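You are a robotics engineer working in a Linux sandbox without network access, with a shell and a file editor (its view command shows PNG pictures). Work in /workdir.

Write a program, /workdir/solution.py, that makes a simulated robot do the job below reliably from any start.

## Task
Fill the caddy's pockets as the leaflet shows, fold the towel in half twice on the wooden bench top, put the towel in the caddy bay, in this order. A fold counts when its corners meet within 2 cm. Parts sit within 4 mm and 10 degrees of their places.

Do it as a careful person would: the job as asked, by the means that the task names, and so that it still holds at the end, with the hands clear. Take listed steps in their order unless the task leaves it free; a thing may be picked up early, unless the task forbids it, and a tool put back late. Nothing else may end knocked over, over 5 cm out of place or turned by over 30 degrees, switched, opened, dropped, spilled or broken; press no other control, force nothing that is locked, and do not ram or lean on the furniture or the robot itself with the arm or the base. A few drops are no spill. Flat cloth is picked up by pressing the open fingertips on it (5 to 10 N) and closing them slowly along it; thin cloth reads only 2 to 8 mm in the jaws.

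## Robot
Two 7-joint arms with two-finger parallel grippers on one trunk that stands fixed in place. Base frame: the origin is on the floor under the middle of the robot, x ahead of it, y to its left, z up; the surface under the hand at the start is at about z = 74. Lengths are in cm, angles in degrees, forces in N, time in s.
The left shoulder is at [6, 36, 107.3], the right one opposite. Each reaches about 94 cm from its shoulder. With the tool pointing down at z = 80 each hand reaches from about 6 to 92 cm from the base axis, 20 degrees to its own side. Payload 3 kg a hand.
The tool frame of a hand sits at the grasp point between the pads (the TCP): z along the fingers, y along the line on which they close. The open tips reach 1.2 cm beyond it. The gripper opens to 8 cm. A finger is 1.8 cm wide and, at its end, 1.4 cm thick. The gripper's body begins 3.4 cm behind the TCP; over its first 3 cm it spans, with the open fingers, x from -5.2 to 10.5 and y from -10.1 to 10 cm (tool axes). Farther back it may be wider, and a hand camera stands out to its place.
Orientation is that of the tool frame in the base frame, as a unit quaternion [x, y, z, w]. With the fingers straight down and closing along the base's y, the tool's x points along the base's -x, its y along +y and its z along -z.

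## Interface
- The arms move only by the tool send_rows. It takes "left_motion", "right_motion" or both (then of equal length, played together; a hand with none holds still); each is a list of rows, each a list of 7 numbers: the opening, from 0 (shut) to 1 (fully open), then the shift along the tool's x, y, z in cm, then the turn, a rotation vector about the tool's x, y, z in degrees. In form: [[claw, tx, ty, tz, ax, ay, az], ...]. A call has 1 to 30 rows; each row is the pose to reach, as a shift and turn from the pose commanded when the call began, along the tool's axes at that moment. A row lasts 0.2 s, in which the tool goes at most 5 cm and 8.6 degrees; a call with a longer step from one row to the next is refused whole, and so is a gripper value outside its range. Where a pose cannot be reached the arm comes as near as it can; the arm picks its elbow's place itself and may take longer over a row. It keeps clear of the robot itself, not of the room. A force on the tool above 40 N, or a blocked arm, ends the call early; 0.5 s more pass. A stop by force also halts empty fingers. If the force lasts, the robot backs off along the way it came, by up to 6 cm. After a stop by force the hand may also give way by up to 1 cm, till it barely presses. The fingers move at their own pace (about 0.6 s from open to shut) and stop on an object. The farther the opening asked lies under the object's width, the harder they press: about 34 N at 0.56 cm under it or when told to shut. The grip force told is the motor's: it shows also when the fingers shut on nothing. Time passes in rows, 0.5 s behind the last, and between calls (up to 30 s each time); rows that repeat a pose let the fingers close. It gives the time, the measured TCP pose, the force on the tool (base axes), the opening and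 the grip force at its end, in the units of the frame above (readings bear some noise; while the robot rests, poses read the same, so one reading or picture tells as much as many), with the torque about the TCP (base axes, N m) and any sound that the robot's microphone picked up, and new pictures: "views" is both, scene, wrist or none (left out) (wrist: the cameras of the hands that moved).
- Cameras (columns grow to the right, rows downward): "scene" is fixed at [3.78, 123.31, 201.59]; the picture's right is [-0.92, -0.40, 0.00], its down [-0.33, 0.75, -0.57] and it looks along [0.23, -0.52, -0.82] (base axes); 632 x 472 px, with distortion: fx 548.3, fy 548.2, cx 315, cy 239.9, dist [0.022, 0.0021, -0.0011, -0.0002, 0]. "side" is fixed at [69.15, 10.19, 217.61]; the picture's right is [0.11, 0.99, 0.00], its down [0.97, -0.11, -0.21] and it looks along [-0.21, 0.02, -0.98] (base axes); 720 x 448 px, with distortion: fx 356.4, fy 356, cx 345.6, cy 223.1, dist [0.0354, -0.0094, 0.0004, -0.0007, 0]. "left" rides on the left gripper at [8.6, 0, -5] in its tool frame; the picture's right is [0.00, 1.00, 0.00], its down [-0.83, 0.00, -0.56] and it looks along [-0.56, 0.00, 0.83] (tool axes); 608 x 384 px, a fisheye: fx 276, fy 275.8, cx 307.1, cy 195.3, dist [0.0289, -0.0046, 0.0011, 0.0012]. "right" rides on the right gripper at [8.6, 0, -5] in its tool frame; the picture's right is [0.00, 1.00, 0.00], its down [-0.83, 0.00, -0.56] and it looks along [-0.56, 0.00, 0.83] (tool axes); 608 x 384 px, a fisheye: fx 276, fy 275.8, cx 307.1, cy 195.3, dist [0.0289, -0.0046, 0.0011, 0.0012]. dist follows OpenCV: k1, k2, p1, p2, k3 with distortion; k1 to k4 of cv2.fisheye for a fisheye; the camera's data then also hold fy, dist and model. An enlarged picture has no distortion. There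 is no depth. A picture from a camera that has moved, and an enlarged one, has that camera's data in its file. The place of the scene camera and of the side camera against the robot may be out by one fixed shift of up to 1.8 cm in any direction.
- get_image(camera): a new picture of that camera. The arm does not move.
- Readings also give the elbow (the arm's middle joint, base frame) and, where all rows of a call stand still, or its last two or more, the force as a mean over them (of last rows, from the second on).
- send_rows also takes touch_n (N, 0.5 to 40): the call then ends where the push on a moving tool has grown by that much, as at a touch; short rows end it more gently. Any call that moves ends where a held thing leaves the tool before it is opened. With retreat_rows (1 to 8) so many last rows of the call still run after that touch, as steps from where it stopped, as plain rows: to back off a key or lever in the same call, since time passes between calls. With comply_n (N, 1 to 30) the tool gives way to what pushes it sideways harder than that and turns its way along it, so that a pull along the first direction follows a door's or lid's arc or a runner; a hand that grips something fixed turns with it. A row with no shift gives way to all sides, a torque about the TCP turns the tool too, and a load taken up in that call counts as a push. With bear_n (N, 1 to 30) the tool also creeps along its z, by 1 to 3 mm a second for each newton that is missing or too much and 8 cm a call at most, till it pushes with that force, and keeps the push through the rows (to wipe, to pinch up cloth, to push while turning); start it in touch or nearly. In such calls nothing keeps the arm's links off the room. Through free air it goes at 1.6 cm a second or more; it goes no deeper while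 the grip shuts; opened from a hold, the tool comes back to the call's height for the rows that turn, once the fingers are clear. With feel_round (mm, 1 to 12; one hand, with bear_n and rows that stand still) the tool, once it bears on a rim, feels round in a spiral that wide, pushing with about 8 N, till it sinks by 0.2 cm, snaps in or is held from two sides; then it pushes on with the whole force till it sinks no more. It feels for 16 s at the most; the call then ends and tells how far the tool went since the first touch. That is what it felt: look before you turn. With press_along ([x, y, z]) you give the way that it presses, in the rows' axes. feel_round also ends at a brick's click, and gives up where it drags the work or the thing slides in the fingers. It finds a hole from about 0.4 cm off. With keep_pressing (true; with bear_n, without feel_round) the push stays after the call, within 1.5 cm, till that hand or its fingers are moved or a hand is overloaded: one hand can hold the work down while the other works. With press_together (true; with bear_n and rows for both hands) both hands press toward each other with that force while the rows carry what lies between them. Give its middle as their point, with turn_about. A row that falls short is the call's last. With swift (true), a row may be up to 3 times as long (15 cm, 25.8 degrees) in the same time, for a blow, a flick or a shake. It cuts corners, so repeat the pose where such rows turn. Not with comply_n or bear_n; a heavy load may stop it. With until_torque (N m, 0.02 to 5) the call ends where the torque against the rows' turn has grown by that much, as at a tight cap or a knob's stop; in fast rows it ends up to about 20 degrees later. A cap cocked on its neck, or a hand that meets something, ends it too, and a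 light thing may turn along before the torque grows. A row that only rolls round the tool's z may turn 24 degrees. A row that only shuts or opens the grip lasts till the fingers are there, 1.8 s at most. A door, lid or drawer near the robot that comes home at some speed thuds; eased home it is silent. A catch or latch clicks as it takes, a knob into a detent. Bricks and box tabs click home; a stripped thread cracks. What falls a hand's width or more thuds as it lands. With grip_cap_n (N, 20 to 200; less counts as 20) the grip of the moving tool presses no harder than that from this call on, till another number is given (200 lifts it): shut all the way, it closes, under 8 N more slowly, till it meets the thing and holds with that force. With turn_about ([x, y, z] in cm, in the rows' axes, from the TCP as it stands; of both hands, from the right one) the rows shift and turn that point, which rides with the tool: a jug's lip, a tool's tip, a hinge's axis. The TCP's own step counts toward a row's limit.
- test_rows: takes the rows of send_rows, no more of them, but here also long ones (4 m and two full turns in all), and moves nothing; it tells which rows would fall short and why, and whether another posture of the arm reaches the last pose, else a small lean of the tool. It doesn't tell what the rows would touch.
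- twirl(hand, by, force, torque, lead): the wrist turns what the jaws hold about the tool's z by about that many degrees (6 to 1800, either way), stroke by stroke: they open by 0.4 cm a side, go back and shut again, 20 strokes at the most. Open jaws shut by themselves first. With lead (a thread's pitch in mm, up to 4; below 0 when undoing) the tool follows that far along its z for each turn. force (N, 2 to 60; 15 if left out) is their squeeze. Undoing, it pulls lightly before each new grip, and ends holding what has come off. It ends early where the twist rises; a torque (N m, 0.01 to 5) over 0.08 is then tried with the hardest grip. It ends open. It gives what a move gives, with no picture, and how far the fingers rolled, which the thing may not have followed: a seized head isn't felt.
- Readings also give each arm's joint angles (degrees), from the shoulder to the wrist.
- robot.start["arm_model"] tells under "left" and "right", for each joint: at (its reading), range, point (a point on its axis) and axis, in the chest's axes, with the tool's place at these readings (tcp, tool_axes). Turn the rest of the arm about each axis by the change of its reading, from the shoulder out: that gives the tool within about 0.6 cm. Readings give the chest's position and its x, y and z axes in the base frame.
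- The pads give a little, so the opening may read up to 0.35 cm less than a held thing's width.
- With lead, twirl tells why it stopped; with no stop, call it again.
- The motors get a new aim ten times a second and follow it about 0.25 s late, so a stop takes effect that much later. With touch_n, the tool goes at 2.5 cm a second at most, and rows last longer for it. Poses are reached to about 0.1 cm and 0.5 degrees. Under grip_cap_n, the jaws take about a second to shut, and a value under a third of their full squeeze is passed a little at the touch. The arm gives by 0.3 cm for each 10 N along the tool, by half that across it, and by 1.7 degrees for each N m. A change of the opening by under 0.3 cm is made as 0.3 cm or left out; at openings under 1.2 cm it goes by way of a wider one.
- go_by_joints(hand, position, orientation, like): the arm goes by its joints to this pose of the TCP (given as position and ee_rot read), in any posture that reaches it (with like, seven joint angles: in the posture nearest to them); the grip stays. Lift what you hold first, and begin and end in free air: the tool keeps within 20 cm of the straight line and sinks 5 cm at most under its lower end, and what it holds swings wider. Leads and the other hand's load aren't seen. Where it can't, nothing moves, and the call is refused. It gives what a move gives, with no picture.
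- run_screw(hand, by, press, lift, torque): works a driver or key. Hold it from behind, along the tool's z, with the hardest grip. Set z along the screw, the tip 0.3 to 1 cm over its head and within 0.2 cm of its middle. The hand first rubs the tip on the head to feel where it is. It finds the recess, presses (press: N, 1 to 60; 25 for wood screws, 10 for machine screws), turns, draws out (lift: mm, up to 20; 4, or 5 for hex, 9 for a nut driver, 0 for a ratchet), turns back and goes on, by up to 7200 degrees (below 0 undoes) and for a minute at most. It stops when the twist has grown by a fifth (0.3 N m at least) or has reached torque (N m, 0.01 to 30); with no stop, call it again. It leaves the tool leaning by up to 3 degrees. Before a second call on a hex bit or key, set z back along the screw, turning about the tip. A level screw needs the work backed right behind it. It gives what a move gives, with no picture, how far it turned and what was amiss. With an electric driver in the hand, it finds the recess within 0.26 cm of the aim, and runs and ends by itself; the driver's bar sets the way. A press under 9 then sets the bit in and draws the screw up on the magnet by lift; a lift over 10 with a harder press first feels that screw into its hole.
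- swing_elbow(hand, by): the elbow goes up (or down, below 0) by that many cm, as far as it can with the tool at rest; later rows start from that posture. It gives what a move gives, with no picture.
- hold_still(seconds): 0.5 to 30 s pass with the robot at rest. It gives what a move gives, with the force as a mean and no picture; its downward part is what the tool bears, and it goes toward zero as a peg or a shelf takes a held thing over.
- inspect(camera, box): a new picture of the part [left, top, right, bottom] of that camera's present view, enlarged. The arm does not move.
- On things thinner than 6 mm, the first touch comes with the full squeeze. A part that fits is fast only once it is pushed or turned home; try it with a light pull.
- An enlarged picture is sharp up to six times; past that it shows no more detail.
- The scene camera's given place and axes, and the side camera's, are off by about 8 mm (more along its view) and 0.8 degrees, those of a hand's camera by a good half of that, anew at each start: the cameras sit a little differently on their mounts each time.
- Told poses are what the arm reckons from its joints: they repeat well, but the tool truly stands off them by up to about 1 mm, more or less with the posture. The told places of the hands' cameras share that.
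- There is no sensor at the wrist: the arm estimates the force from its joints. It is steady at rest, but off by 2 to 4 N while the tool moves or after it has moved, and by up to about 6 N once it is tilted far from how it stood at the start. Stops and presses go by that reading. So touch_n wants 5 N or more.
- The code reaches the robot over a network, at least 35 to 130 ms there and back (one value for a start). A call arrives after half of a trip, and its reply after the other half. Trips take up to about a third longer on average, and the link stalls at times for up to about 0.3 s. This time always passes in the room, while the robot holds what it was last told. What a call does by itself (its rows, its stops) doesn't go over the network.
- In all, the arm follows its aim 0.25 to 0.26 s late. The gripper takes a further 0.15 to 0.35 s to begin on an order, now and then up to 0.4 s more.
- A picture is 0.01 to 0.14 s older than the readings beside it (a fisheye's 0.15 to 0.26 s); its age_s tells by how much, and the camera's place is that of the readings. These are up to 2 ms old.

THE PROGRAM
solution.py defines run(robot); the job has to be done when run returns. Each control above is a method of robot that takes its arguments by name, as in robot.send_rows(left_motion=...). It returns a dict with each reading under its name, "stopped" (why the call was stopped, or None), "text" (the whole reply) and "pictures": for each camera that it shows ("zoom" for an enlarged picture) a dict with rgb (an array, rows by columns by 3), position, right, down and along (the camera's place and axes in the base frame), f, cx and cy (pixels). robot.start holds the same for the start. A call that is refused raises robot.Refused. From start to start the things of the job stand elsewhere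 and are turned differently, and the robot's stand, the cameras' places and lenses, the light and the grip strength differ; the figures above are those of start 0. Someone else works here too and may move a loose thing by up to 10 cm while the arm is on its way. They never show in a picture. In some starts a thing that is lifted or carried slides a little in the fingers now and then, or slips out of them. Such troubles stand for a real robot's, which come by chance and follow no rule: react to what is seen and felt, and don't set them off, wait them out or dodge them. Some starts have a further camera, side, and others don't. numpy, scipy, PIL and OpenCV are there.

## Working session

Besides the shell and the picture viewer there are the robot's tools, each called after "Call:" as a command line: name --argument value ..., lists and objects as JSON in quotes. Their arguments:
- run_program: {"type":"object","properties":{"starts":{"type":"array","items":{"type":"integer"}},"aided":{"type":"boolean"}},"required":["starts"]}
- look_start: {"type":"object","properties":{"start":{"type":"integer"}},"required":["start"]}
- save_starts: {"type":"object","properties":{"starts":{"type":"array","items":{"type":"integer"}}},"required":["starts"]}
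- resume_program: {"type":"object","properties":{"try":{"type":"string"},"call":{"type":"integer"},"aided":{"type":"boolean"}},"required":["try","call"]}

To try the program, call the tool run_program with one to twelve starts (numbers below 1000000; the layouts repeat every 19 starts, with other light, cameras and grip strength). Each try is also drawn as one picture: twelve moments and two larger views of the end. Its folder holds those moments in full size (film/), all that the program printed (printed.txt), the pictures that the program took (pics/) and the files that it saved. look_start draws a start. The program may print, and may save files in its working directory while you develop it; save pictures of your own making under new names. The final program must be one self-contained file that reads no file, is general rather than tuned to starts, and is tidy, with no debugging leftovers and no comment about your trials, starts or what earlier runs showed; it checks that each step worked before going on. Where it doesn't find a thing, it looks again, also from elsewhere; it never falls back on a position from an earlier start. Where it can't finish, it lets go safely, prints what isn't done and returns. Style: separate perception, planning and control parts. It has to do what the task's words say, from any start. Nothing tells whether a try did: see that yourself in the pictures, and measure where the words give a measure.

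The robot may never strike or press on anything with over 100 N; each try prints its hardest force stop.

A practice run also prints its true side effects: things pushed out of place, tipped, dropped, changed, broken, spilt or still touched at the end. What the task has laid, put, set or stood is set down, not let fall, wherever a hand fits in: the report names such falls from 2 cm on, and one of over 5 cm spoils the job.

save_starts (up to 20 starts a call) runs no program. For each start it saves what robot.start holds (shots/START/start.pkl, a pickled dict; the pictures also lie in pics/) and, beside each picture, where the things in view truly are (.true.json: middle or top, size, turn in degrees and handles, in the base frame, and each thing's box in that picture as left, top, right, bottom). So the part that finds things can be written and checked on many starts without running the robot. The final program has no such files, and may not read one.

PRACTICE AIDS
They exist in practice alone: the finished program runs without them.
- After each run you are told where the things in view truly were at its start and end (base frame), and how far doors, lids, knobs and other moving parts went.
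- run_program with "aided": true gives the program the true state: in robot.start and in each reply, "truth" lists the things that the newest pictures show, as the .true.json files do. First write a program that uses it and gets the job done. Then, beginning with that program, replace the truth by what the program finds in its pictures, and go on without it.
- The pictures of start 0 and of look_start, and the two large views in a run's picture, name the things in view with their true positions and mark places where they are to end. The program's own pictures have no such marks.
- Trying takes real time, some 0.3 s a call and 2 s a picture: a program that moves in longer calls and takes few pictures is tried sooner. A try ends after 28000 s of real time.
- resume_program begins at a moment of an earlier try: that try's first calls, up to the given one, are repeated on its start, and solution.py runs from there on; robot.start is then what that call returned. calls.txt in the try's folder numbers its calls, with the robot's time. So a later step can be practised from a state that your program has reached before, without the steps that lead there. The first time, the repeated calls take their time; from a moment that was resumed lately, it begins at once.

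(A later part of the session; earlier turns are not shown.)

```bash
cd /workdir && cat src/a_head.py src/d_towel.py src/e_towel.py src/f_control.py
```

```text
"""Kit a pit caddy: fill its pockets as the leaflet shows, fold the towel twice, lay it in the bay.

Lengths are in cm, angles in degrees, forces in N; poses are in the robot's base frame.
"""
import copy
import functools
import itertools
from dataclasses import dataclass, field, replace

import cv2
import numpy as np
from scipy import ndimage
from scipy.spatial import ConvexHull
from scipy.spatial.transform import Rotation
import pickle, time, os  # DEV
np.set_printoptions(precision=2, suppress=True, linewidth=200)  # DEV
cv2.setNumThreads(1)  # DEV
T0 = time.time()  # DEV
def LOG(*a):  # DEV
    with open('log.txt', 'a') as f: print(f'[{time.time() - T0:.0f}]', *a, file=f)  # DEV


# ======================================================================================
# Geometry
# ======================================================================================

X, Y, Z = np.eye(3)


def vec(*values):
    return np.array(values, float)


def unit(v):
    v = np.asarray(v, float)
    return v / (np.linalg.norm(v, axis=-1, keepdims=True) + 1e-12)


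def turn(axis, degrees):
    """Rotation matrix about an axis."""
    return Rotation.from_rotvec(unit(axis) * np.radians(degrees)).as_matrix()


def rotvec(matrix):
    """Rotation vector of a matrix, in degrees."""
    return Rotation.from_matrix(matrix).as_rotvec(degrees=True)


def heading(v):
    return float(np.degrees(np.arctan2(v[1], v[0])))


def angle_between(a, b):
    return float(np.degrees(np.arccos(np.clip(unit(a) @ unit(b), -1, 1))))


def wrap(degrees, period=360.0):
    return (degrees + period / 2) % period - period / 2


class Pose:
    """A rigid transform: rotation matrix R and position p."""

    def __init__(self, p=(0, 0, 0), R=np.eye(3)):
        self.p, self.R = np.array(p, float), np.array(R, float)

    def __matmul__(self, other):
        return Pose(self.p + self.R @ other.p, self.R @ other.R)

    def __call__(self, points):
        return np.asarray(points, float) @ self.R.T + self.p

    def __repr__(self): return f'<{self.p} yaw {heading(self.R[:, 0]):.1f} z {self.R[:, 2]}>'  # DEV
    def inv(self):
        return Pose(-self.R.T @ self.p, self.R.T)

    def shifted(self, shift):
        return Pose(self.p + shift, self.R)

    def nudged(self, step):
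        """Moved by a shift and a rotation vector (radians), both along its own axes."""
        return self @ Pose(step[:3], Rotation.from_rotvec(step[3:]).as_matrix())

    def towards(self, other, share):
        spin = Rotation.from_rotvec(share * rotvec(self.R.T @ other.R), degrees=True)
        return Pose(self.p + share * (other.p - self.p), self.R @ spin.as_matrix())

    def gap(self, other):
        """Distance and angle to another pose."""
        return np.linalg.norm(self.p - other.p), np.linalg.norm(rotvec(self.R.T @ other.R))
VERBOSE = False  # DEV
def TRUE(arms, part):  # DEV
    names = {'servo': 'spare servo', 'motor': 'spare motor', 'cell': 'purple cell'}  # DEV
    c = part.pose((part.kind.corners.min(0) + part.kind.corners.max(0)) / 2)  # DEV
    T = [t for t in getattr(arms, 'truth', None) or [] if t['name'] == names.get(part.kind.name, part.kind.name)]  # DEV
    t = min(T, key=lambda t: np.linalg.norm(c - t['centre']), default=None)  # DEV
    return f"| err {c - t['centre']} T{part.tilt:.1f}/{t['tilt']} y{wrap(heading(part.pose.R[:, 0]) - t['yaw']):.1f}" if t else ''  # DEV
SHOWN = []  # DEV
def TOWEL(arms):  # DEV
    t = [t for t in getattr(arms, 'truth', None) or [] if t['name'] == 'towel']  # DEV
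    return np.array(t[0]['own_corners']) if t else None  # DEV
def SHOW(arms, view=None, o=None):  # DEV
    if view is None: view = arms.look('left')  # DEV
    C = TOWEL(arms); k = 1.0  # DEV
    im = np.clip(sample(view.rgb, view.project(BENCH_GRID)), 0, 255).astype(np.uint8)  # DEV
    px = lambda p: (int(round((p[1] + 20) / CELL_CM)), int(round((p[0] - 24) / CELL_CM)))  # DEV
    for p in o.points if o else []: im[min(px(p)[1], 299), min(px(p)[0], 599)] = (0, 255, 255)  # DEV
    for c in o.corners if o else []: cv2.putText(im, f'{c.doubt:.1f}', px(c.tip + 2 * c.outward), 0, .35, (0, 0, 0), 1)  # DEV
    for i, c in enumerate(C if C is not None else []): cv2.putText(im, str(i + 1), px(c + (1, -.8, 0)), 0, .4, (0, 200, 0) if c[2] < 76 else (0, 0, 255), 1)  # DEV
    y0 = int((getattr(arms, 'wall', 23) + 10) / CELL_CM); im = im[:250, y0:y0 + 320].copy(); n = len(SHOWN); SHOWN.append(n)  # DEV
    cv2.putText(im, str(n), (3, 14), 0, .5, (255, 0, 255), 2); cv2.imwrite(f'o{n:02d}.png', im[..., ::-1])  # DEV
    LOG(f'#{n}', arms.reply['time_s'], None if C is None else C.tolist(), f'area {o.area:.0f} {o.corners}' if o else '')  # DEV
def MARK(arms, tag, *more):  # DEV
    if tag[0].islower(): arms.look('left')  # DEV
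    C = TOWEL(arms)  # DEV
    if C is None: return LOG('@', tag, 'unseen')  # DEV
    d = lambda i, j: round(float(np.linalg.norm(C[i] - C[j])), 1)  # DEV
    LOG('@', tag, f'pairs {d(0, 1)} {d(2, 3)} max {max(d(i, j) for i in range(4) for j in range(i))}', C.tolist(), *more)  # DEV


# ======================================================================================
# Perception: the towel
# ======================================================================================

CELL_CM = 0.2
BENCH_GRID = np.stack(np.meshgrid(np.arange(24, 84, CELL_CM), np.arange(-20, 100, CELL_CM), [TABLE + 0.15],
                                  indexing='ij'), -1)[:, :, 0]


def round_brush(radius):
    return cv2.getStructuringElement(cv2.MORPH_ELLIPSE, (2 * int(radius / CELL_CM) + 1,) * 2)


def in_sight(view, solids, height):
    """The cells of BENCH_GRID that a view shows, with some solids (each given by its corners) in the way."""
    eye, hidden = view.pose.p, np.zeros(BENCH_GRID.shape[:2], np.uint8)
    for corners in solids:
        spots = eye + (corners - eye) * (BENCH_GRID[0, 0, 2] + height - eye[2]) / np.minimum(corners[:, 2:] - eye[2], -1)
        cells = np.int32(((spots - BENCH_GRID[0, 0])[:, 1::-1] / CELL_CM).round())
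        cv2.fillConvexPoly(hidden, cv2.convexHull(cells), 1)
    return (sample(view.clear, view.project(BENCH_GRID + height * Z)) > 0.5) & (cv2.dilate(hidden, round_brush(0.2)) == 0)


def towel_mask(view, seen, height):
    """The cells of BENCH_GRID in which a view shows the towel: red cloth, and the pale stripes that adjoin it."""
    r, g, b = np.moveaxis(sample(view.rgb, view.project(BENCH_GRID + height * Z)) + 6, -1, 0)
    red = np.uint8(seen & (r - g > 0.2 * r + 8) & (g - b < 0.21 * (r - g)) & (b - g < 0.4 * (r - g)))
    red = cv2.morphologyEx(red, cv2.MORPH_OPEN, round_brush(0.4))
    pale = seen & (r * b > 0.96 * g * g) & (r > 1.06 * g) & (g - b < 0.14 * r) & (r > 70)
    cloth = cv2.morphologyEx(red | pale & cv2.dilate(red, round_brush(1.0)), cv2.MORPH_OPEN, round_brush(0.2))
    return cv2.morphologyEx(cloth, cv2.MORPH_CLOSE, round_brush(0.8)) > 0


def find_towel(views, caddy, height=0.0):
    """The towel's outline. From two sides, its raised parts count where they stand."""
    walls = [caddy(solid.corners) for solid in CADDY_BODY[1:]]
    seen = np.array([in_sight(view, walls, height) for view in views])
    masks = np.array([towel_mask(view, cells, height) for view, cells in zip(views, seen)])
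    return Outline(ndimage.binary_fill_holes(largest_patch(masks.any(0) & (masks | ~seen).all(0))), seen.any(0))


@dataclass(eq=False)
class Corner:
    """A convex corner of the towel's outline."""
    tip: np.ndarray
    sides: np.ndarray       # the directions in which the outline leaves the tip: clockwise, anticlockwise
    straight: np.ndarray    # how far the outline runs straight along each of them

    @property
    def angle(self):
        return angle_between(*self.sides)

    @property
    def outward(self):
        return -unit(self.sides.sum(0))

    @property
    def doubt(self):
        """Near 0 for what looks like a true corner of the cloth, lying flat."""
        return max(self.angle - 92, (88 - self.angle) / 3, 0) / 15 + np.maximum(7 - self.straight, 0).sum() / 6

    def __repr__(self): return f'({self.tip[0]:.1f},{self.tip[1]:.1f} a{self.angle:.0f} s{self.straight[0]:.0f}/{self.straight[1]:.0f})'  # DEV


class Outline:
    """The towel's outline on the bench: points at even spacing, anticlockwise."""

    def __init__(self, mask, seen):
        self.mask, self.area = mask, mask.sum() * CELL_CM ** 2
        self.points, self.corners = np.zeros((0, 3)), []
        if self.area < 10:
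            return
        ring = max(cv2.findContours(np.uint8(mask), cv2.RETR_EXTERNAL, cv2.CHAIN_APPROX_NONE)[0], key=len)[:, 0]
        ring = ndimage.gaussian_filter1d(BENCH_GRID[ring[:, 1], ring[:, 0]], 1.0, axis=0, mode='wrap')
        ring = ring if np.cross(ring, np.roll(ring, -1, 0))[:, 2].sum() > 0 else ring[::-1]
        along = np.r_[0, np.cumsum(np.linalg.norm(np.roll(ring, -1, 0) - ring, axis=1))]
        self.points = np.stack([np.interp(np.arange(0, along[-1], CELL_CM), along[:-1], axis, period=along[-1])
                                for axis in ring.T], -1)
        span = int(3.0 / CELL_CM)
        back, ahead = (unit(np.roll(self.points, shift, 0) - self.points) for shift in (span, -span))
        bend = np.degrees(np.arctan2(np.cross(ahead, back)[:, 2], -(ahead * back).sum(1)))
        peaks = (bend > 40) & (bend == ndimage.maximum_filter1d(bend, 2 * span, mode='wrap'))
        cells = (self.points - BENCH_GRID[0, 0])[:, 1::-1] / CELL_CM
        peaks &= sample(cv2.erode(np.float32(seen), round_brush(0.6), borderValue=0), cells) > 0.5
        self.corners = [self._corner(index) for index in np.flatnonzero(peaks)]

    def _corner(self, index):
        ring = np.roll(self.points, -index, 0)
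        runs = [ring[:len(ring) // 2:-1], ring[:len(ring) // 2]]
        lines = [fit_line(run[int(0.8 / CELL_CM):int(5.0 / CELL_CM)]) for run in runs]
        (start, way), (other_start, other_way) = lines
        tip = start + way * np.cross(other_start - start, other_way)[2] / (np.cross(way, other_way)[2] + 1e-9)
        tip = tip if np.linalg.norm(tip - ring[0]) < 0.9 else ring[0]
        return Corner(tip, np.array([way, other_way]), np.array([straight_length(run) for run in runs]))

    def nearest(self, point, within):
        """The corner nearest to a point, or None."""
        near = [corner for corner in self.corners if np.linalg.norm((corner.tip - point)[:2]) < within]
        return min(near, key=lambda corner: np.linalg.norm(corner.tip - point), default=None)

    def extent(self, way):
        """How far the outline reaches back and forth along a direction."""
        return np.percentile(self.points @ way, (4, 96))


def is_edge(first, second, length):
    """Do two corners, in anticlockwise order, bound a flat and straight edge of this length?"""
    chord = second.tip - first.tip
    return (abs(np.linalg.norm(chord) - length) < 1.5 and max(first.doubt, second.doubt) < 0.8
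            and max(angle_between(first.sides[1], chord), angle_between(second.sides[0], -chord)) < 12)


def fit_line(points):
    """A point on the line that fits some points best, and its direction from the first toward the last."""
    way = np.linalg.svd(points - points.mean(0), full_matrices=False)[2][0]
    return points.mean(0), way * np.sign(way @ (points[-1] - points[0]))


def straight_length(run):
    """How far a run of points keeps close to its chord."""
    for end in range(10, len(run), 3):
        chord = run[end] - run[3]
        if abs(np.cross(run[3:end] - run[3], unit(chord))[:, 2]).max() > 0.35 + 0.02 * np.linalg.norm(chord):
            return np.linalg.norm(run[end - 3] - run[0])
    return np.linalg.norm(run[-1] - run[0])


# ======================================================================================
# Planning: pinches and paths for the towel
# ======================================================================================

TOWEL_LONG, TOWEL_SHORT = 39.2, 28.0
HOLD_YAW = {'left': -90.0, 'right': 90.0}       # jaws closing along x, cameras on the outer sides
PINCH_LEVEL = TABLE + TIP + 0.25                # TCP height at which the tips touch a sheet of cloth
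NEAR_EDGE = 35.5                                # x at which the towel's near edge is to lie
INSET = 1.2                                     # corners are held this far from the side edges


def cloth_pose(hand, point, yaw=None, pitch=0.0):
    """A downward tool at a point, leaning outward as far as the arm needs to get there."""
    yaw, offset = HOLD_YAW[hand] if yaw is None else yaw, vec(*point) - SHOULDERS[hand]
    lack = np.hypot(*offset[:2]) - 78.0 + ((point[2] - 88.0) / 11) ** 2
    gain = 0.3 * max(np.cos(np.radians(yaw - heading(offset))), 0.3)
    return Pose(point, tool_turn(yaw, min(pitch, -min(lack / gain, 40)) if lack > 0 else pitch))


def at_height(point, height):
    return vec(*point[:2], TABLE + height)


@dataclass(eq=False)
class Pinch:
    """One finger pins the cloth, the other sweeps its edge in from outside and presses it against the first."""
    hand: str
    edge: np.ndarray        # where the sweep meets the edge
    way: np.ndarray         # from the pinning finger toward the sweeping one
    yaw: float
    depth: float = 4.8
    margin: float = 1.0
    step: float = 0.15      # the pinning finger stands this much higher than the other

    @property
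    def opening(self):
        return self.depth + self.margin

    def pose(self, closed=0.0, lift=0.0):
        """The tool's pose when the jaws have closed by this share."""
        point = self.edge + self.way * ((1 - closed) * self.opening / 2 - self.depth)
        level = cloth_pose(self.hand, (*self.edge[:2], PINCH_LEVEL), self.yaw)
        roll = turn(np.cross(Z, self.way), np.degrees(self.step / (self.opening + 1)))
        return Pose((*point[:2], PINCH_LEVEL + lift), roll @ level.R)

    def fits(self, relief):
        return (angle_between(self.pose().R[:, 2], -Z) < 22 and self.edge[0] > BENCH_EDGE + 1.5
                and relief.clearance(self.pose(lift=0.3)(hand_points(self.opening))) > 0.2)


def yaw_along(way, near):
    """The yaw, nearest to a given one, at which the jaws close along a direction."""
    return near + wrap(heading(way) - 90 - near, 180)


def pinch_at(hand, corner, yaw, step):
    """The pinch of a corner by jaws that are turned to a yaw."""
    way = turn(Z, yaw) @ Y
    way = way * np.sign(way @ corner.outward)
    inside = corner.tip - INSET * np.sqrt(2) * corner.outward
    return Pinch(hand, inside + way * (way @ (corner.tip - inside)), way, yaw, step=step)


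def plan_pinch(hand, corner, relief, step=0.2):
    """The best pinch of a corner that keeps clear of all else, or None."""
    def cost(pinch):
        return (angle_between(pinch.way, corner.outward) / 45 + angle_between(pinch.pose().R[:, 2], -Z) / 10
                + abs(pinch.yaw - HOLD_YAW[hand]) / 120)

    pinches = [pinch_at(hand, corner, yaw, step) for yaw in middle_yaw(hand, corner.tip) + np.arange(-135, 136, 10)]
    return next((pinch for pinch in sorted(pinches, key=cost)
                 if angle_between(pinch.way, corner.outward) < 50 and pinch.fits(relief)), None)


@dataclass(eq=False)
class Edge:
    """A straight edge on the towel's near side, by its two ends."""
    left: np.ndarray
    right: np.ndarray

    @property
    def along(self):
        return unit(self.left - self.right)

    @property
    def inward(self):
        return np.cross(self.along, Z)

    def hold_point(self, hand):
        return self.left - INSET * self.along if hand == 'left' else self.right + INSET * self.along

    def pinch(self, hand):
        return Pinch(hand, self.hold_point(hand), -self.inward, yaw_along(self.inward, HOLD_YAW[hand]))


def near_edge(outline):
    """The towel's long edge, if it lies flat and faces the robot; else None."""
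    for left, right in itertools.permutations(outline.corners, 2):
        if is_edge(left, right, TOWEL_LONG) and angle_between(left.tip - right.tip, Y) < 30:
            return Edge(left.tip, right.tip)
    return None


def partner_cost(corner, held):
    """How unlikely it is that a corner shares a long edge with the one that is held at a point."""
    distance = np.linalg.norm(corner.tip - held) + 3.5
    return min(abs(distance - TOWEL_LONG) / 3, 1.8 + abs(distance - 47) / 6)


def landing(target, inward, half, short, height):
    """The last points of a fold: from over the crease down to where the held edge falls onto a target."""
    crease, radius = at_height(target + half * inward, height), half - short
    return [crease + share * radius * (np.sin(angle) * Z - np.cos(angle) * inward)
            for angle, share in ((np.radians(48), 0.88), (np.radians(20), 0.96), (0.0, 1.0))]


# ======================================================================================
# Control: the arms and their cameras
# ======================================================================================

HANDS = ('left', 'right')


class Stuck(Exception):
    """A step of the job cannot be done."""


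@dataclass
class Step:
    """A corner of a hand's path. What is left out stays as it is."""
    pose: Pose = None
    opening: float = None
    rows: int = 1           # at least so many rows are taken to get there


class Arms:
    """The robot's controls, in terms of poses in the base frame."""

    def __init__(self, robot):
        self.robot, self.reply = robot, robot.start
        self.openings = {hand: min(self.width(hand), OPEN) for hand in HANDS}
        self.mounts = {hand: Mount() for hand in HANDS}
        self.reach = {}

    def pose(self, hand):
        return Pose(self.reply[f'{hand}_position'], Rotation.from_quat(self.reply[f'{hand}_ee_rot']).as_matrix())

    def width(self, hand):
        return self.reply[f'{hand}_width']

    def force(self, hand):
        return vec(*self.reply.get(f'{hand}_mean force', self.reply[f'{hand}_wrist_force']))

    def _rows(self, hand, poses, openings):
        start, spin, rows = self.pose(hand).inv(), np.zeros(3), []
        for pose, opening in zip(poses, openings):
            short_way = rotvec(start.R @ pose.R)
            spin = min((short_way, short_way - 360 * unit(short_way)), key=lambda way: np.linalg.norm(way - spin))
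            rows.append([float(value) for value in (np.clip(opening / OPEN, 0, 1), *(start @ pose).p, *spin)])
        return rows

    def follow(self, paths, speed=4.5, spin=7.5, **options):
        """Lead one or both hands through their steps together. Tells whether they got to the end.

        speed (cm) and spin (degrees) limit each row; the options are those of send_rows.
        """
        poses, openings = {h: [self.pose(h)] for h in paths}, {h: [self.openings[h]] for h in paths}
        for steps in zip(*paths.values()):
            ends = {h: step.pose or poses[h][-1] for h, step in zip(paths, steps)}
            count = int(np.ceil(max([step.rows for step in steps]
                                    + [np.linalg.norm(ends[h].p - poses[h][-1].p) / speed for h in paths]
                                    + [turn_between(h, poses[h][-1], ends[h]) / spin for h in paths])))
            for hand, step in zip(paths, steps):
                poses[hand] += steps_between(hand, poses[hand][-1], ends[hand], count)
                last = openings[hand][-1]
                openings[hand] += list(np.linspace(last, last if step.opening is None else step.opening, count + 1)[1:])
        total = len(next(iter(poses.values()))) - 1
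        for rows in np.array_split(np.arange(1, total + 1), (total + 29) // 30):
            part = slice(rows[0], rows[-1] + 1)
            motions = {f'{h}_motion': self._rows(h, poses[h][part], openings[h][part]) for h in paths}
            try:
                self.reply = self.robot.send_rows(**motions, **options)
            except self.robot.Refused:
                LOG('REFUSED', __import__('sys').exc_info()[1])  # DEV
                return False
            self.openings.update({h: openings[h][rows[-1]] for h in paths})
            gaps = [self.pose(h).gap(poses[h][rows[-1]]) for h in paths]
            if VERBOSE or self.reply['stopped']: LOG('  ', self.reply['time_s'], (self.reply['stopped'] or '')[:60], *[f'{h[0]} {self.pose(h).p} F{self.force(h)} w{self.width(h)}' for h in paths], np.round(gaps, 2).tolist())  # DEV
            if self.reply['stopped'] or any(gap[0] > (3.0 if 'bear_n' in options else 0.8) or gap[1] > 4 for gap in gaps):
                if not self.reply['stopped']: LOG('   SHORT', np.round(gaps, 2).tolist(), [poses[h][rows[-1]] for h in paths], self.reply['text'][:200].replace('\n', ' | '))  # DEV
                return False
        return True

    def go(self, hand, *poses, opening=None, **options):
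        return self.follow({hand: [Step(pose, opening) for pose in poses]}, **options)

    def set_jaws(self, hand, opening):
        """Open or shut the jaws where the hand is, and return the width that they come to."""
        self.follow({hand: [Step(opening=opening)]})
        return self.width(hand)

    def can_reach(self, hand, pose):
        """Does the arm get to a pose by way of a point above it?"""
        key = (hand, *(pose.p / 3).round(), *(pose.R.ravel() * 6).round())
        if key not in self.reach:
            start = self.pose(hand)
            above = Pose((*pose.p[:2], max(pose.p[2], TABLE + 14)), pose.R)
            poses = steps_between(hand, start, above, 2 + int(turn_between(hand, start, above) / 45)) + [pose]
            try:
                answer = self.robot.test_rows(**{f'{hand}_motion': self._rows(hand, poses, [OPEN] * len(poses))})
                self.reach[key] = 'every row is in reach' in answer['text']
            except self.robot.Refused:
                self.reach[key] = False
            if not self.reach[key]: LOG('   out of reach', pose, 'from', start, len(poses), answer['text'][:330].replace('\n', ' | '))  # DEV
        return self.reach[key]

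    def _view(self, hand, picture):
        return View(picture, self.mounts[hand], self.pose(hand), self.width(hand))

    def look(self, hand):
        reply = self.robot.get_image(camera=hand)
        self.truth = reply.get('truth')  # DEV
        return self._view(hand, reply['pictures'][hand])

    def look_closer(self, hand, view, points):
        """An enlarged picture of some points in the hand camera's present view."""
        uv, (rows, cols) = view.project(points), view.raw.shape[:2]
        middle, half = (uv.min(0) + uv.max(0)) / 2, max(np.ptp(uv, axis=0).max() / 2 + 15, 50)
        box = np.clip([*(middle - half), *(middle + half)], 0, [cols - 1, rows - 1] * 2)
        return self._view(hand, self.robot.inspect(camera=hand, box=[int(edge) for edge in box])['pictures']['zoom'])
```

```bash
cd /workdir && cat r_t1.py r_t2.py; cat mont.py; cat lg.py; python mont.py v/m.png 6 266 0 runs/038_start4/o*.png; ls runs/038_start4 | head -50
```

```text
def quick_scene(arms):
    k = Kitting(arms); arms.go('left', PARKING['left'])
    first, caddy = k.sight_caddy(); middle = caddy((0, -20, 2))
    views = [first] + [k.view_from(middle + offset, *angles) for offset, *angles in (((0, 0, 0), -60, 40, 32), ((0, -2, 0), 90, 48, 32), ((11, -1, 0), 130, 15, 27))]
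    scene = Scene(calibrate(views, caddy)); scene.leaflet = find_leaflet(views, scene.caddy)
    f = Folding(arms, scene); f.prepare(); arms.wall = f.wall
    pickle.dump((scene.caddy.p, scene.caddy.R, scene.leaflet and scene.leaflet.p, scene.bare, scene.clutter, f.wall, {h: (m.error, m.gain) for h, m in arms.mounts.items()}), open('state.pkl', 'wb'))
    return f
def restore(arms, run):
    p, R, leaf, bare, clutter, wall, mounts = pickle.load(open(f'/workdir/runs/{run}/state.pkl', 'rb'))
    scene = Scene(Pose(p, R), leaflet=None if leaf is None else Pose(leaf), bare=bare, clutter=clutter)
    for h, (e, g) in mounts.items(): arms.mounts[h].error, arms.mounts[h].gain = e, g
    f = Folding(arms, scene); f.wall = arms.wall = wall; f.relief = Relief(scene, clutter_height=4.2); f.right_end = wall + 3.6
    return f
def run(robot):
    arms = Arms(robot); f = quick_scene(arms)
    try:
        for i in range(4):
            edge = f.spread(); LOG('SPREAD', arms.reply['time_s'])
            edge = f.fold_lengthwise(edge); f.let_go()
            if edge: break
        edge = edge and f.fold_across(edge)
        edge and f.stow(edge)
    except Stuck as e: LOG('STUCK', e)
    except Exception: LOG(__import__('traceback').format_exc())
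import sys,glob
from PIL import Image, ImageDraw
def mont(files,out,n=3,w=600,rot=0,label=True):
    ims=[]
    for f in files:
        im=Image.open(f).convert('RGB') if isinstance(f,str) else Image.fromarray(f)
        if rot: im=im.rotate(rot,expand=True)
        im=im.resize((w,int(im.height*w/im.width)),Image.LANCZOS)
        if label and isinstance(f,str): ImageDraw.Draw(im).text((3,3),f.split('/')[-1][:-4],fill=(255,0,255),font_size=16)
        ims.append(im)
    h=max(i.height for i in ims); m=(len(ims)+n-1)//n
    M=Image.new('RGB',(w*min(n,len(ims)),h*m))
    for i,im in enumerate(ims): M.paste(im,((i%n)*w,(i//n)*h))
    M.save(out,quality=90)
if __name__=='__main__':
    mont(sys.argv[5:],sys.argv[1],int(sys.argv[2]),int(sys.argv[3]),int(sys.argv[4]))
import sys,re
run=sys.argv[1]; mode=sys.argv[2]
for s in sys.argv[3:]:
    print('==',s)
    for l in open(f'runs/{run}_start{s}/log.txt'):
        l=re.sub(r'^\[\d+\] ','',l.rstrip()).replace('np.float64','').replace(', ',',')
        if l.startswith('#'):
            if mode=='a': print(l[:260])
            else: print(l.split()[0],end=' ')
        elif mode=='m' and not re.match(r'@|SPREAD|STUCK|Trace|  |no |REF',l): continue
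        elif l.startswith('sweep'): print(re.sub(r'-> \[.*?\] ','',l))
        else: print(l[:230])
calls.txt
film
film.png
log.txt
o00.png
o01.png
o02.png
o03.png
o04.png
o05.png
o06.png
o07.png
o08.png
o09.png
o10.png
o11.png
o12.png
o13.png
o14.png
o15.png
o16.png
o17.png
o18.png
o19.png
o20.png
o21.png
o22.png
o23.png
o24.png
o25.png
o26.png
o27.png
o28.png
o29.png
o30.png
pics
printed.txt
solution.py
state.pkl
```

View /workdir/v/m.png

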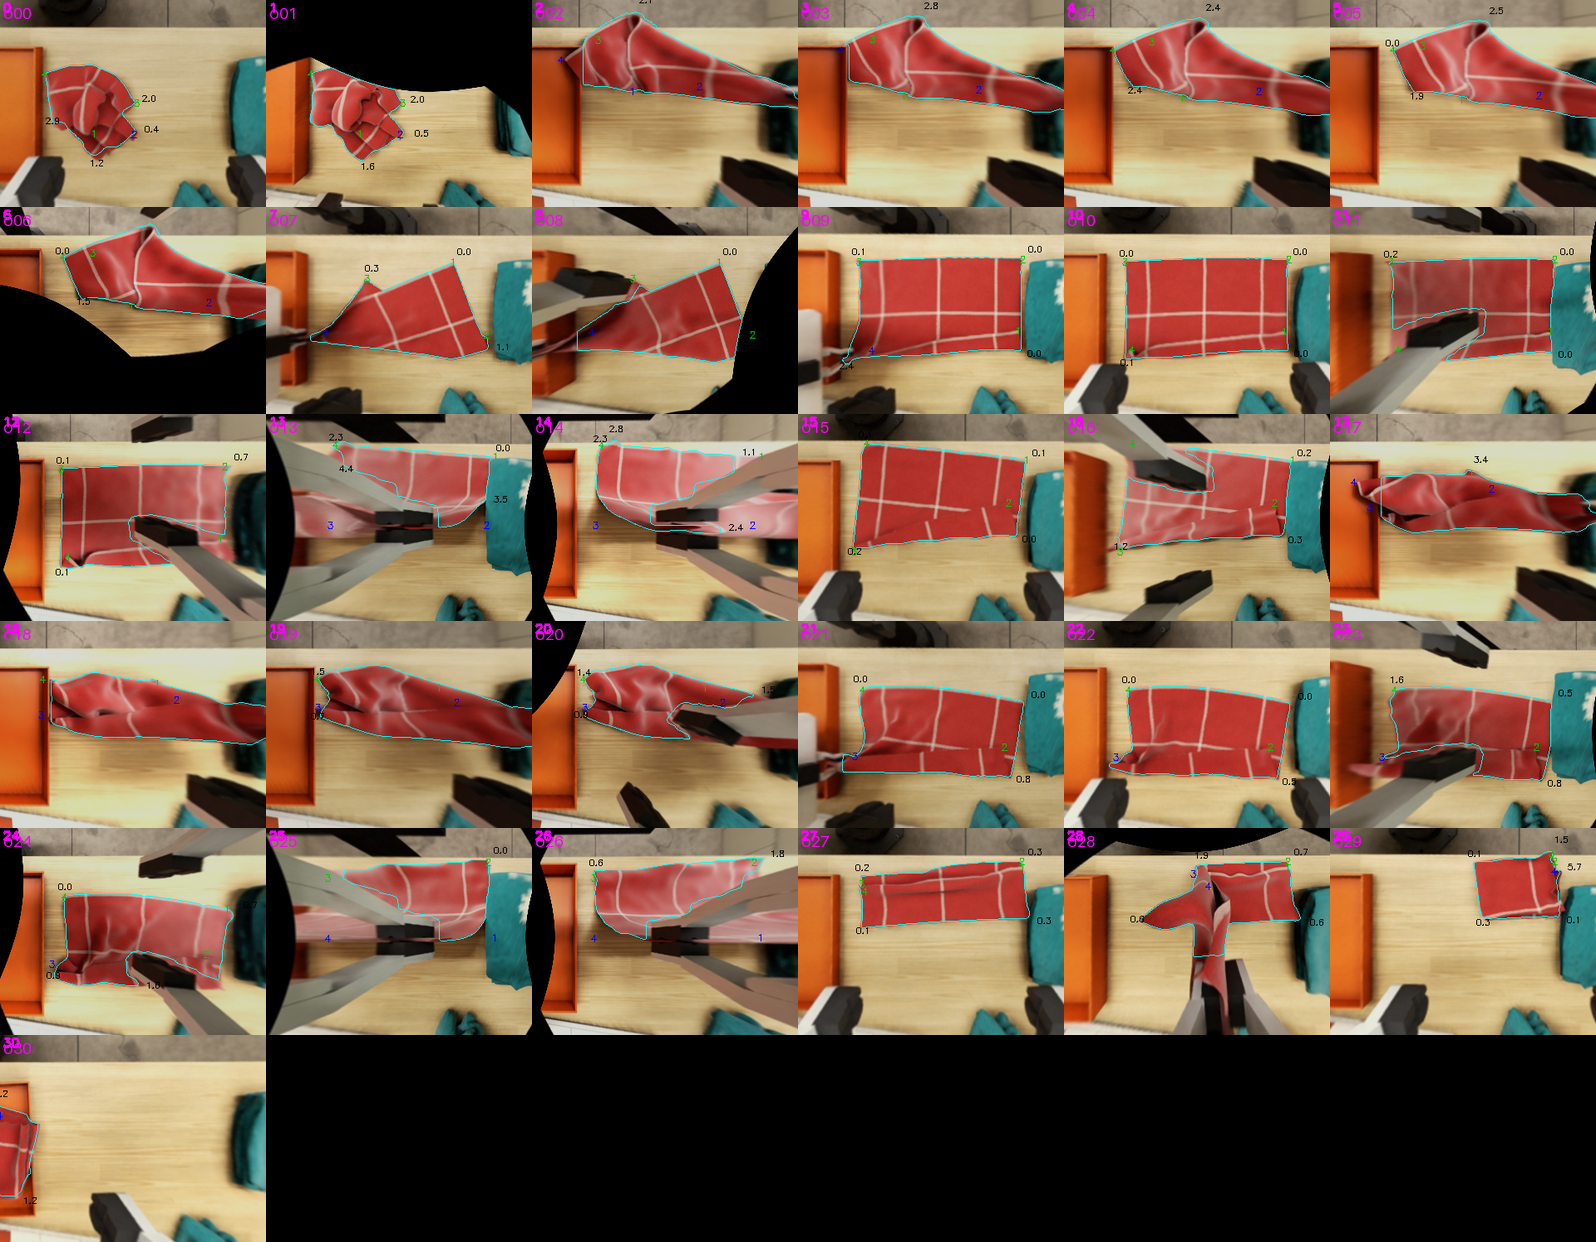

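```bash
cd /workdir && python mont.py v/m1.png 8 200 0 runs/038_start1/o*.png; python mont.py v/m0.png 8 200 0 $(ls runs/038_start0/o*.png | head -64); python lg.py 038 b 0 | cut -c1-170 | grep -v SHORT | head -70
```

```text
== 0
shirts 44.20895610231172
prepared <[50.49  9.05 74.  ] yaw 0.2 z [0. 0. 1.]> [ 0.24 -0.24 -0.17 -0.    0.   -0.  ] leaflet <[73. -4. 74.] yaw 0.0 z [0. 0. 1.]> wall 23.29104389768828
#0 no edge None
#1 sweep left [40.9  30.77] yaw -28 w0.31
#2 #3 #4 sweep right [33.81 24.75] yaw 115 w0.41
stretched [(32.2,-1.2),(33.5,-1.1),(34.8,-0.5),(36.1,2.6)] 6 [1.4 0.2 1.6] 0.29 0.25
#5 #6 no edge Edge(left=array([38.75,67.28,74.15]),right=array([35.28,28.85,74.15]))
#7 sweep left [35.06 28.91] yaw -54 w0.27
#8 #9 #10 sweep right [40.59 27.77] yaw 1 w0.71
stretched [(28.7,0.6),(30.0,1.0),(31.3,1.7),(32.6,3.4)] 8 [-1.7 -0.2 -1.2] 0.27 0.38
#11 choice [((62.4,59.4 a111 s6/3),4.2,29.2),((56.5,60.0 a78 s3/10),2.8,30.0)]
#12 sweep left [56.61 59.86] yaw -145 w0.5
stretched [(27.2,-0.6),(28.5,-0.1),(29.8,1.3),(31.1,2.3)] 7 [-0.1  1.4 -1.1] 0.5 0.38
#13 choice [((62.0,60.7 a136 s8/3),5.6,29.8),((57.6,60.1 a95 s2/10),3.0,29.6)]
#14 sweep left [56.48 60.38] yaw -124 w1.23
stretched [(26.7,0.8),(28.0,1.2),(29.3,1.7),(30.6,3.1)] 6 [ 0.2 -0.2  1.1] 1.2 0.36
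#15 choice [((64.0,60.6 a120 s7/4),4.4,29.5),((60.1,60.6 a84 s4/9),2.6,29.6)]
#16 sweep left [59.09 60.9 ] yaw -135 w0.42
stretched [(27.4,0.5),(28.7,0.8),(30.0,1.2),(31.3,3.4)] 7 [-0.5  0.6 -0.6] 0.39 0.36
#17 choice [((64.0,60.5 a125 s6/3),5.0,29.7),((59.4,59.8 a95 s4/8),3.0,29.0)]
#18 sweep left [58.55 60.02] yaw -125 w0.62
#19 no edge None
#20    316.7 stopped in row 7 (left hand): the force on the tool passed i l [48.62 41.38 75.37] F[ 0.  -0.2  4.4] w2.28 [[2.24,0.42]]
sweep left [46.07 41.55] yaw -92 w0.2
#21 #22 #23 #24 #25 #26 #27 #28 no edge None
#29 sweep left [42.68 37.81] yaw -177 w0.2
#30 #31 #32 #33 #34 #35 #36 sweep right [42.5  31.78] yaw 141 w2.51
#37 no edge None
#38 sweep left [42.21 31.76] yaw -37 w0.22
#39 #40 #41 #42 #43 #44 sweep right [44.94 28.49] yaw 9 w0.29
stretched [(39.3,-0.6),(40.6,0.2),(41.9,1.3),(43.2,2.6)] 9 [1.4 0.6 0.4] 0.22 0.28
#45 choice [((55.9,67.4 a28 s6/3),4.2,41.9),((37.2,53.6 a96 s16/10),1.3,32.4)]
#46    491.2 stopped in row 7 (left hand): the force on the tool passed i l [39.85 53.67 75.35] F[0.  1.4 2.5] w2.31 [[2.23,0.21]]
sweep left [37.28 53.7 ] yaw -90 w0.34
stretched [(31.6,0.8),(32.9,1.0),(34.2,1.7),(35.5,4.2)] 6 [ 0.9 -0.9 -1.5] 0.25 0.29
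#47 #48 no edge None
#49 sweep left [41.44 27.8 ] yaw -43 w0.29
#50 #51 #52 #53 #54 #55 #56 #57 no edge None
sweep left [32.47 41.24] yaw -49 w5.75
#59 no edge None
#60 sweep left [51.45 51.62] yaw -121 w0.29
#61 #62 no edge None
#63 sweep left [48.28 58.21] yaw -52 w0.59
#64 #65 #66 no edge None
#67 sweep left [48.95 63.25] yaw -37 w0.5
#68 STUCK the towel could not be spread out
```

View /workdir/v/m1.png

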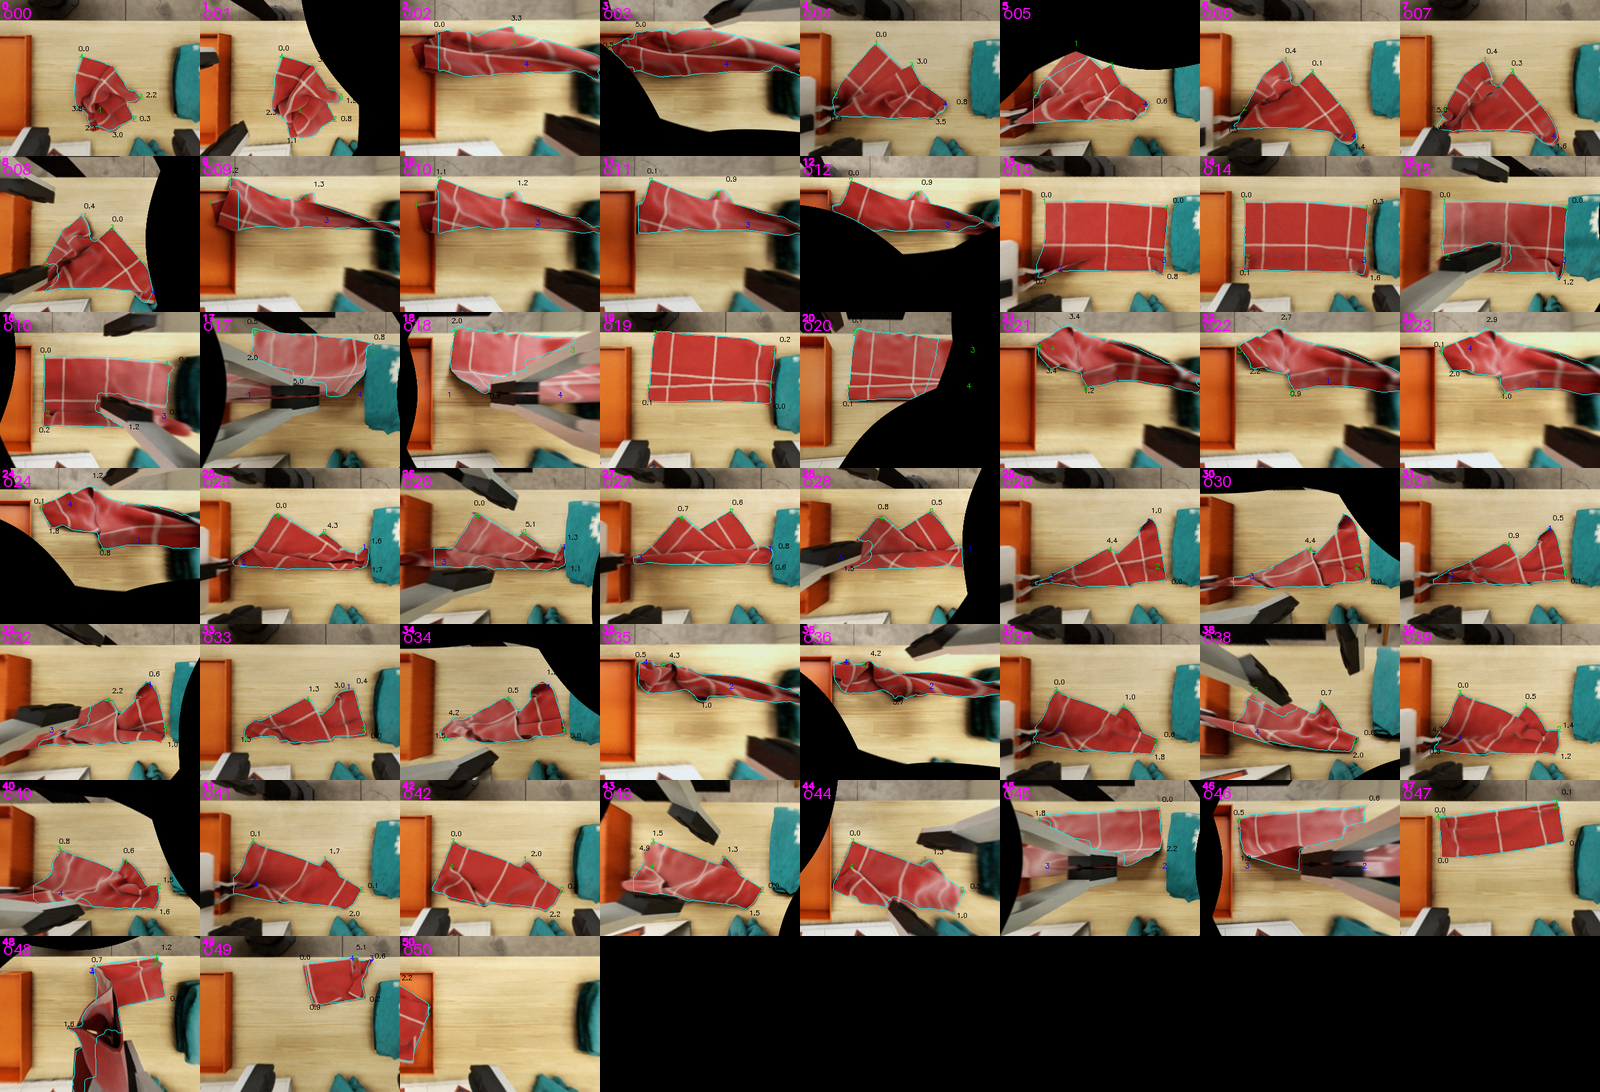

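View /workdir/v/m0.png

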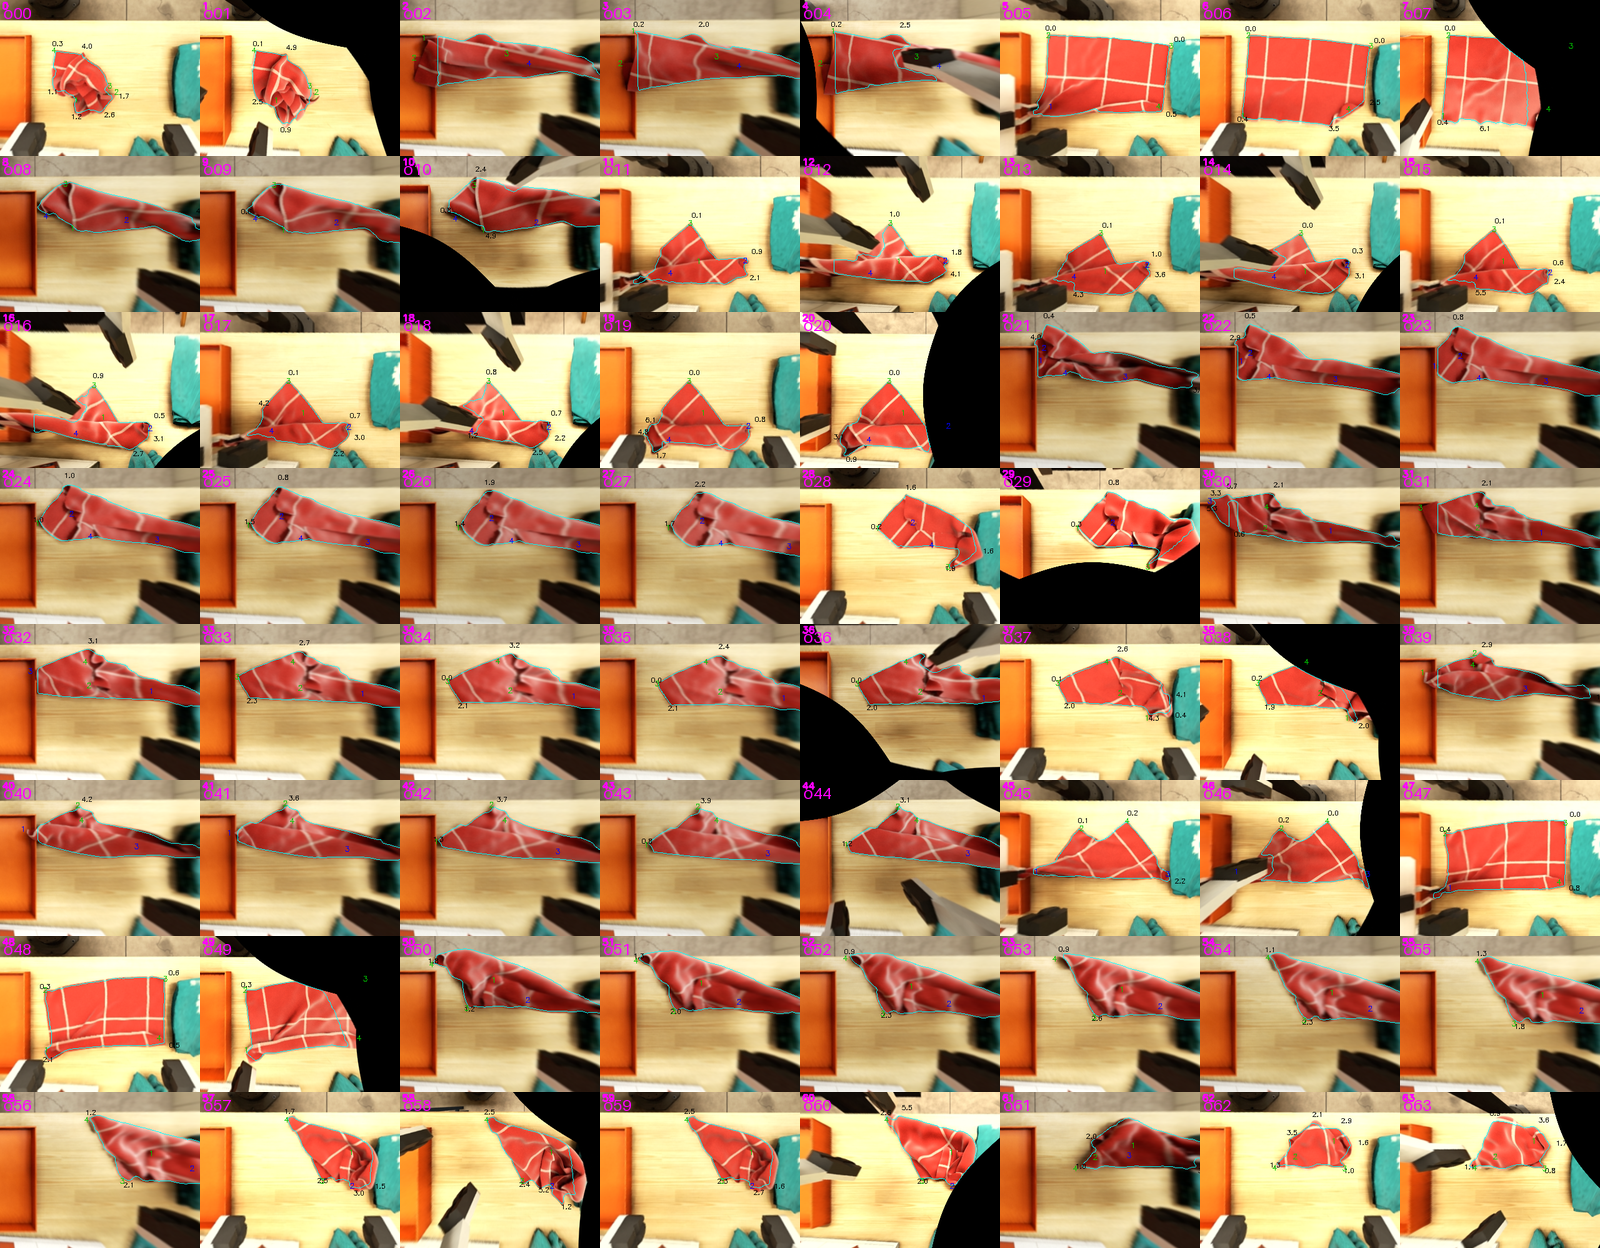

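```bash
cd /workdir && ls runs/038_start4/pics | tail -22 | tr '\n' ' '; echo; ls runs/038_start1/pics | tail -22 | tr '\n' ' '; which gcc cc g++ clang; python -c "import mujoco" 2>&1 | tail -1; python -c "import numba" 2>&1 | tail -1
```

```text
205_left.json 205_left.png 208_left.json 208_left.png 214_left.json 214_left.png 216_left.json 216_left.png 223_left.json 223_left.png 225_left.json 225_left.png 227_left.json 227_left.png 229_left.json 229_left.png 231_left.json 231_left.png 234_left.json 234_left.png 238_left.json 238_left.png 
392_left.json 392_left.png 394_left.json 394_left.png 400_left.json 400_left.png 402_left.json 402_left.png 409_left.json 409_left.png 411_left.json 411_left.png 413_left.json 413_left.png 415_left.json 415_left.png 417_left.json 417_left.png 419_left.json 419_left.png 423_left.json 423_left.png ModuleNotFoundError: No module named 'numba'which: no gcc in (/usr/local/sbin:/usr/local/bin:/usr/sbin:/usr/bin:/sbin:/bin)
which: no cc in (/usr/local/sbin:/usr/local/bin:/usr/sbin:/usr/bin:/sbin:/bin)
which: no g++ in (/usr/local/sbin:/usr/local/bin:/usr/sbin:/usr/bin:/sbin:/bin)
which: no clang in (/usr/local/sbin:/usr/local/bin:/usr/sbin:/usr/bin:/sbin:/bin)
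```

```bash
cd /workdir && tail -75 runs/038_start4/calls.txt | cut -c1-100 | grep -n get_image | tr '\n' ' '; python mont.py v/m.png 3 530 0 runs/038_start4/pics/{193,197,198,205,208,214,216,223,238}_*.png 2>&1 | tail -1; ls runs/038_start4/pics | tail -36 | grep png | tr '\n' ' '
```

```text
8:135 239.1 s get_image 12:139 248.8 s get_image 14:141 252.4 s get_image 17:144 258.0 s get_image 18:145 258.2 s get_image 25:152 274.1 s get_image 26:153 274.4 s get_image 28:155 278.2 s get_image 30:157 281.6 s get_image 37:164 296.4 s get_image 43:170 307.5 s get_image 45:172 311.3 s get_image 47:174 314.0 s get_image 53:180 323.4 s get_image 55:182 326.9 s get_image 61:188 337.8 s get_image 63:190 341.7 s get_image 65:192 343.6 s get_image 67:194 345.3 s get_image 69:196 347.1 s get_image 71:198 349.0 s get_image 75:202 355.7 s get_image FileNotFoundError: [Errno 2] No such file or directory: 'runs/038_start4/pics/193_*.png'
175_right.png 183_left.png 184_right.png 186_left.png 189_left.png 196_left.png 203_left.png 205_left.png 208_left.png 214_left.png 216_left.png 223_left.png 225_left.png 227_left.png 229_left.png 231_left.png 234_left.png 238_left.png 
```

```bash
cd /workdir && python mont.py v/m.png 3 530 0 runs/038_start4/pics/{196,203,205,208,214,216,223,229,238}_*.png 2>&1 | tail -1
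```

```text
(no output)
```

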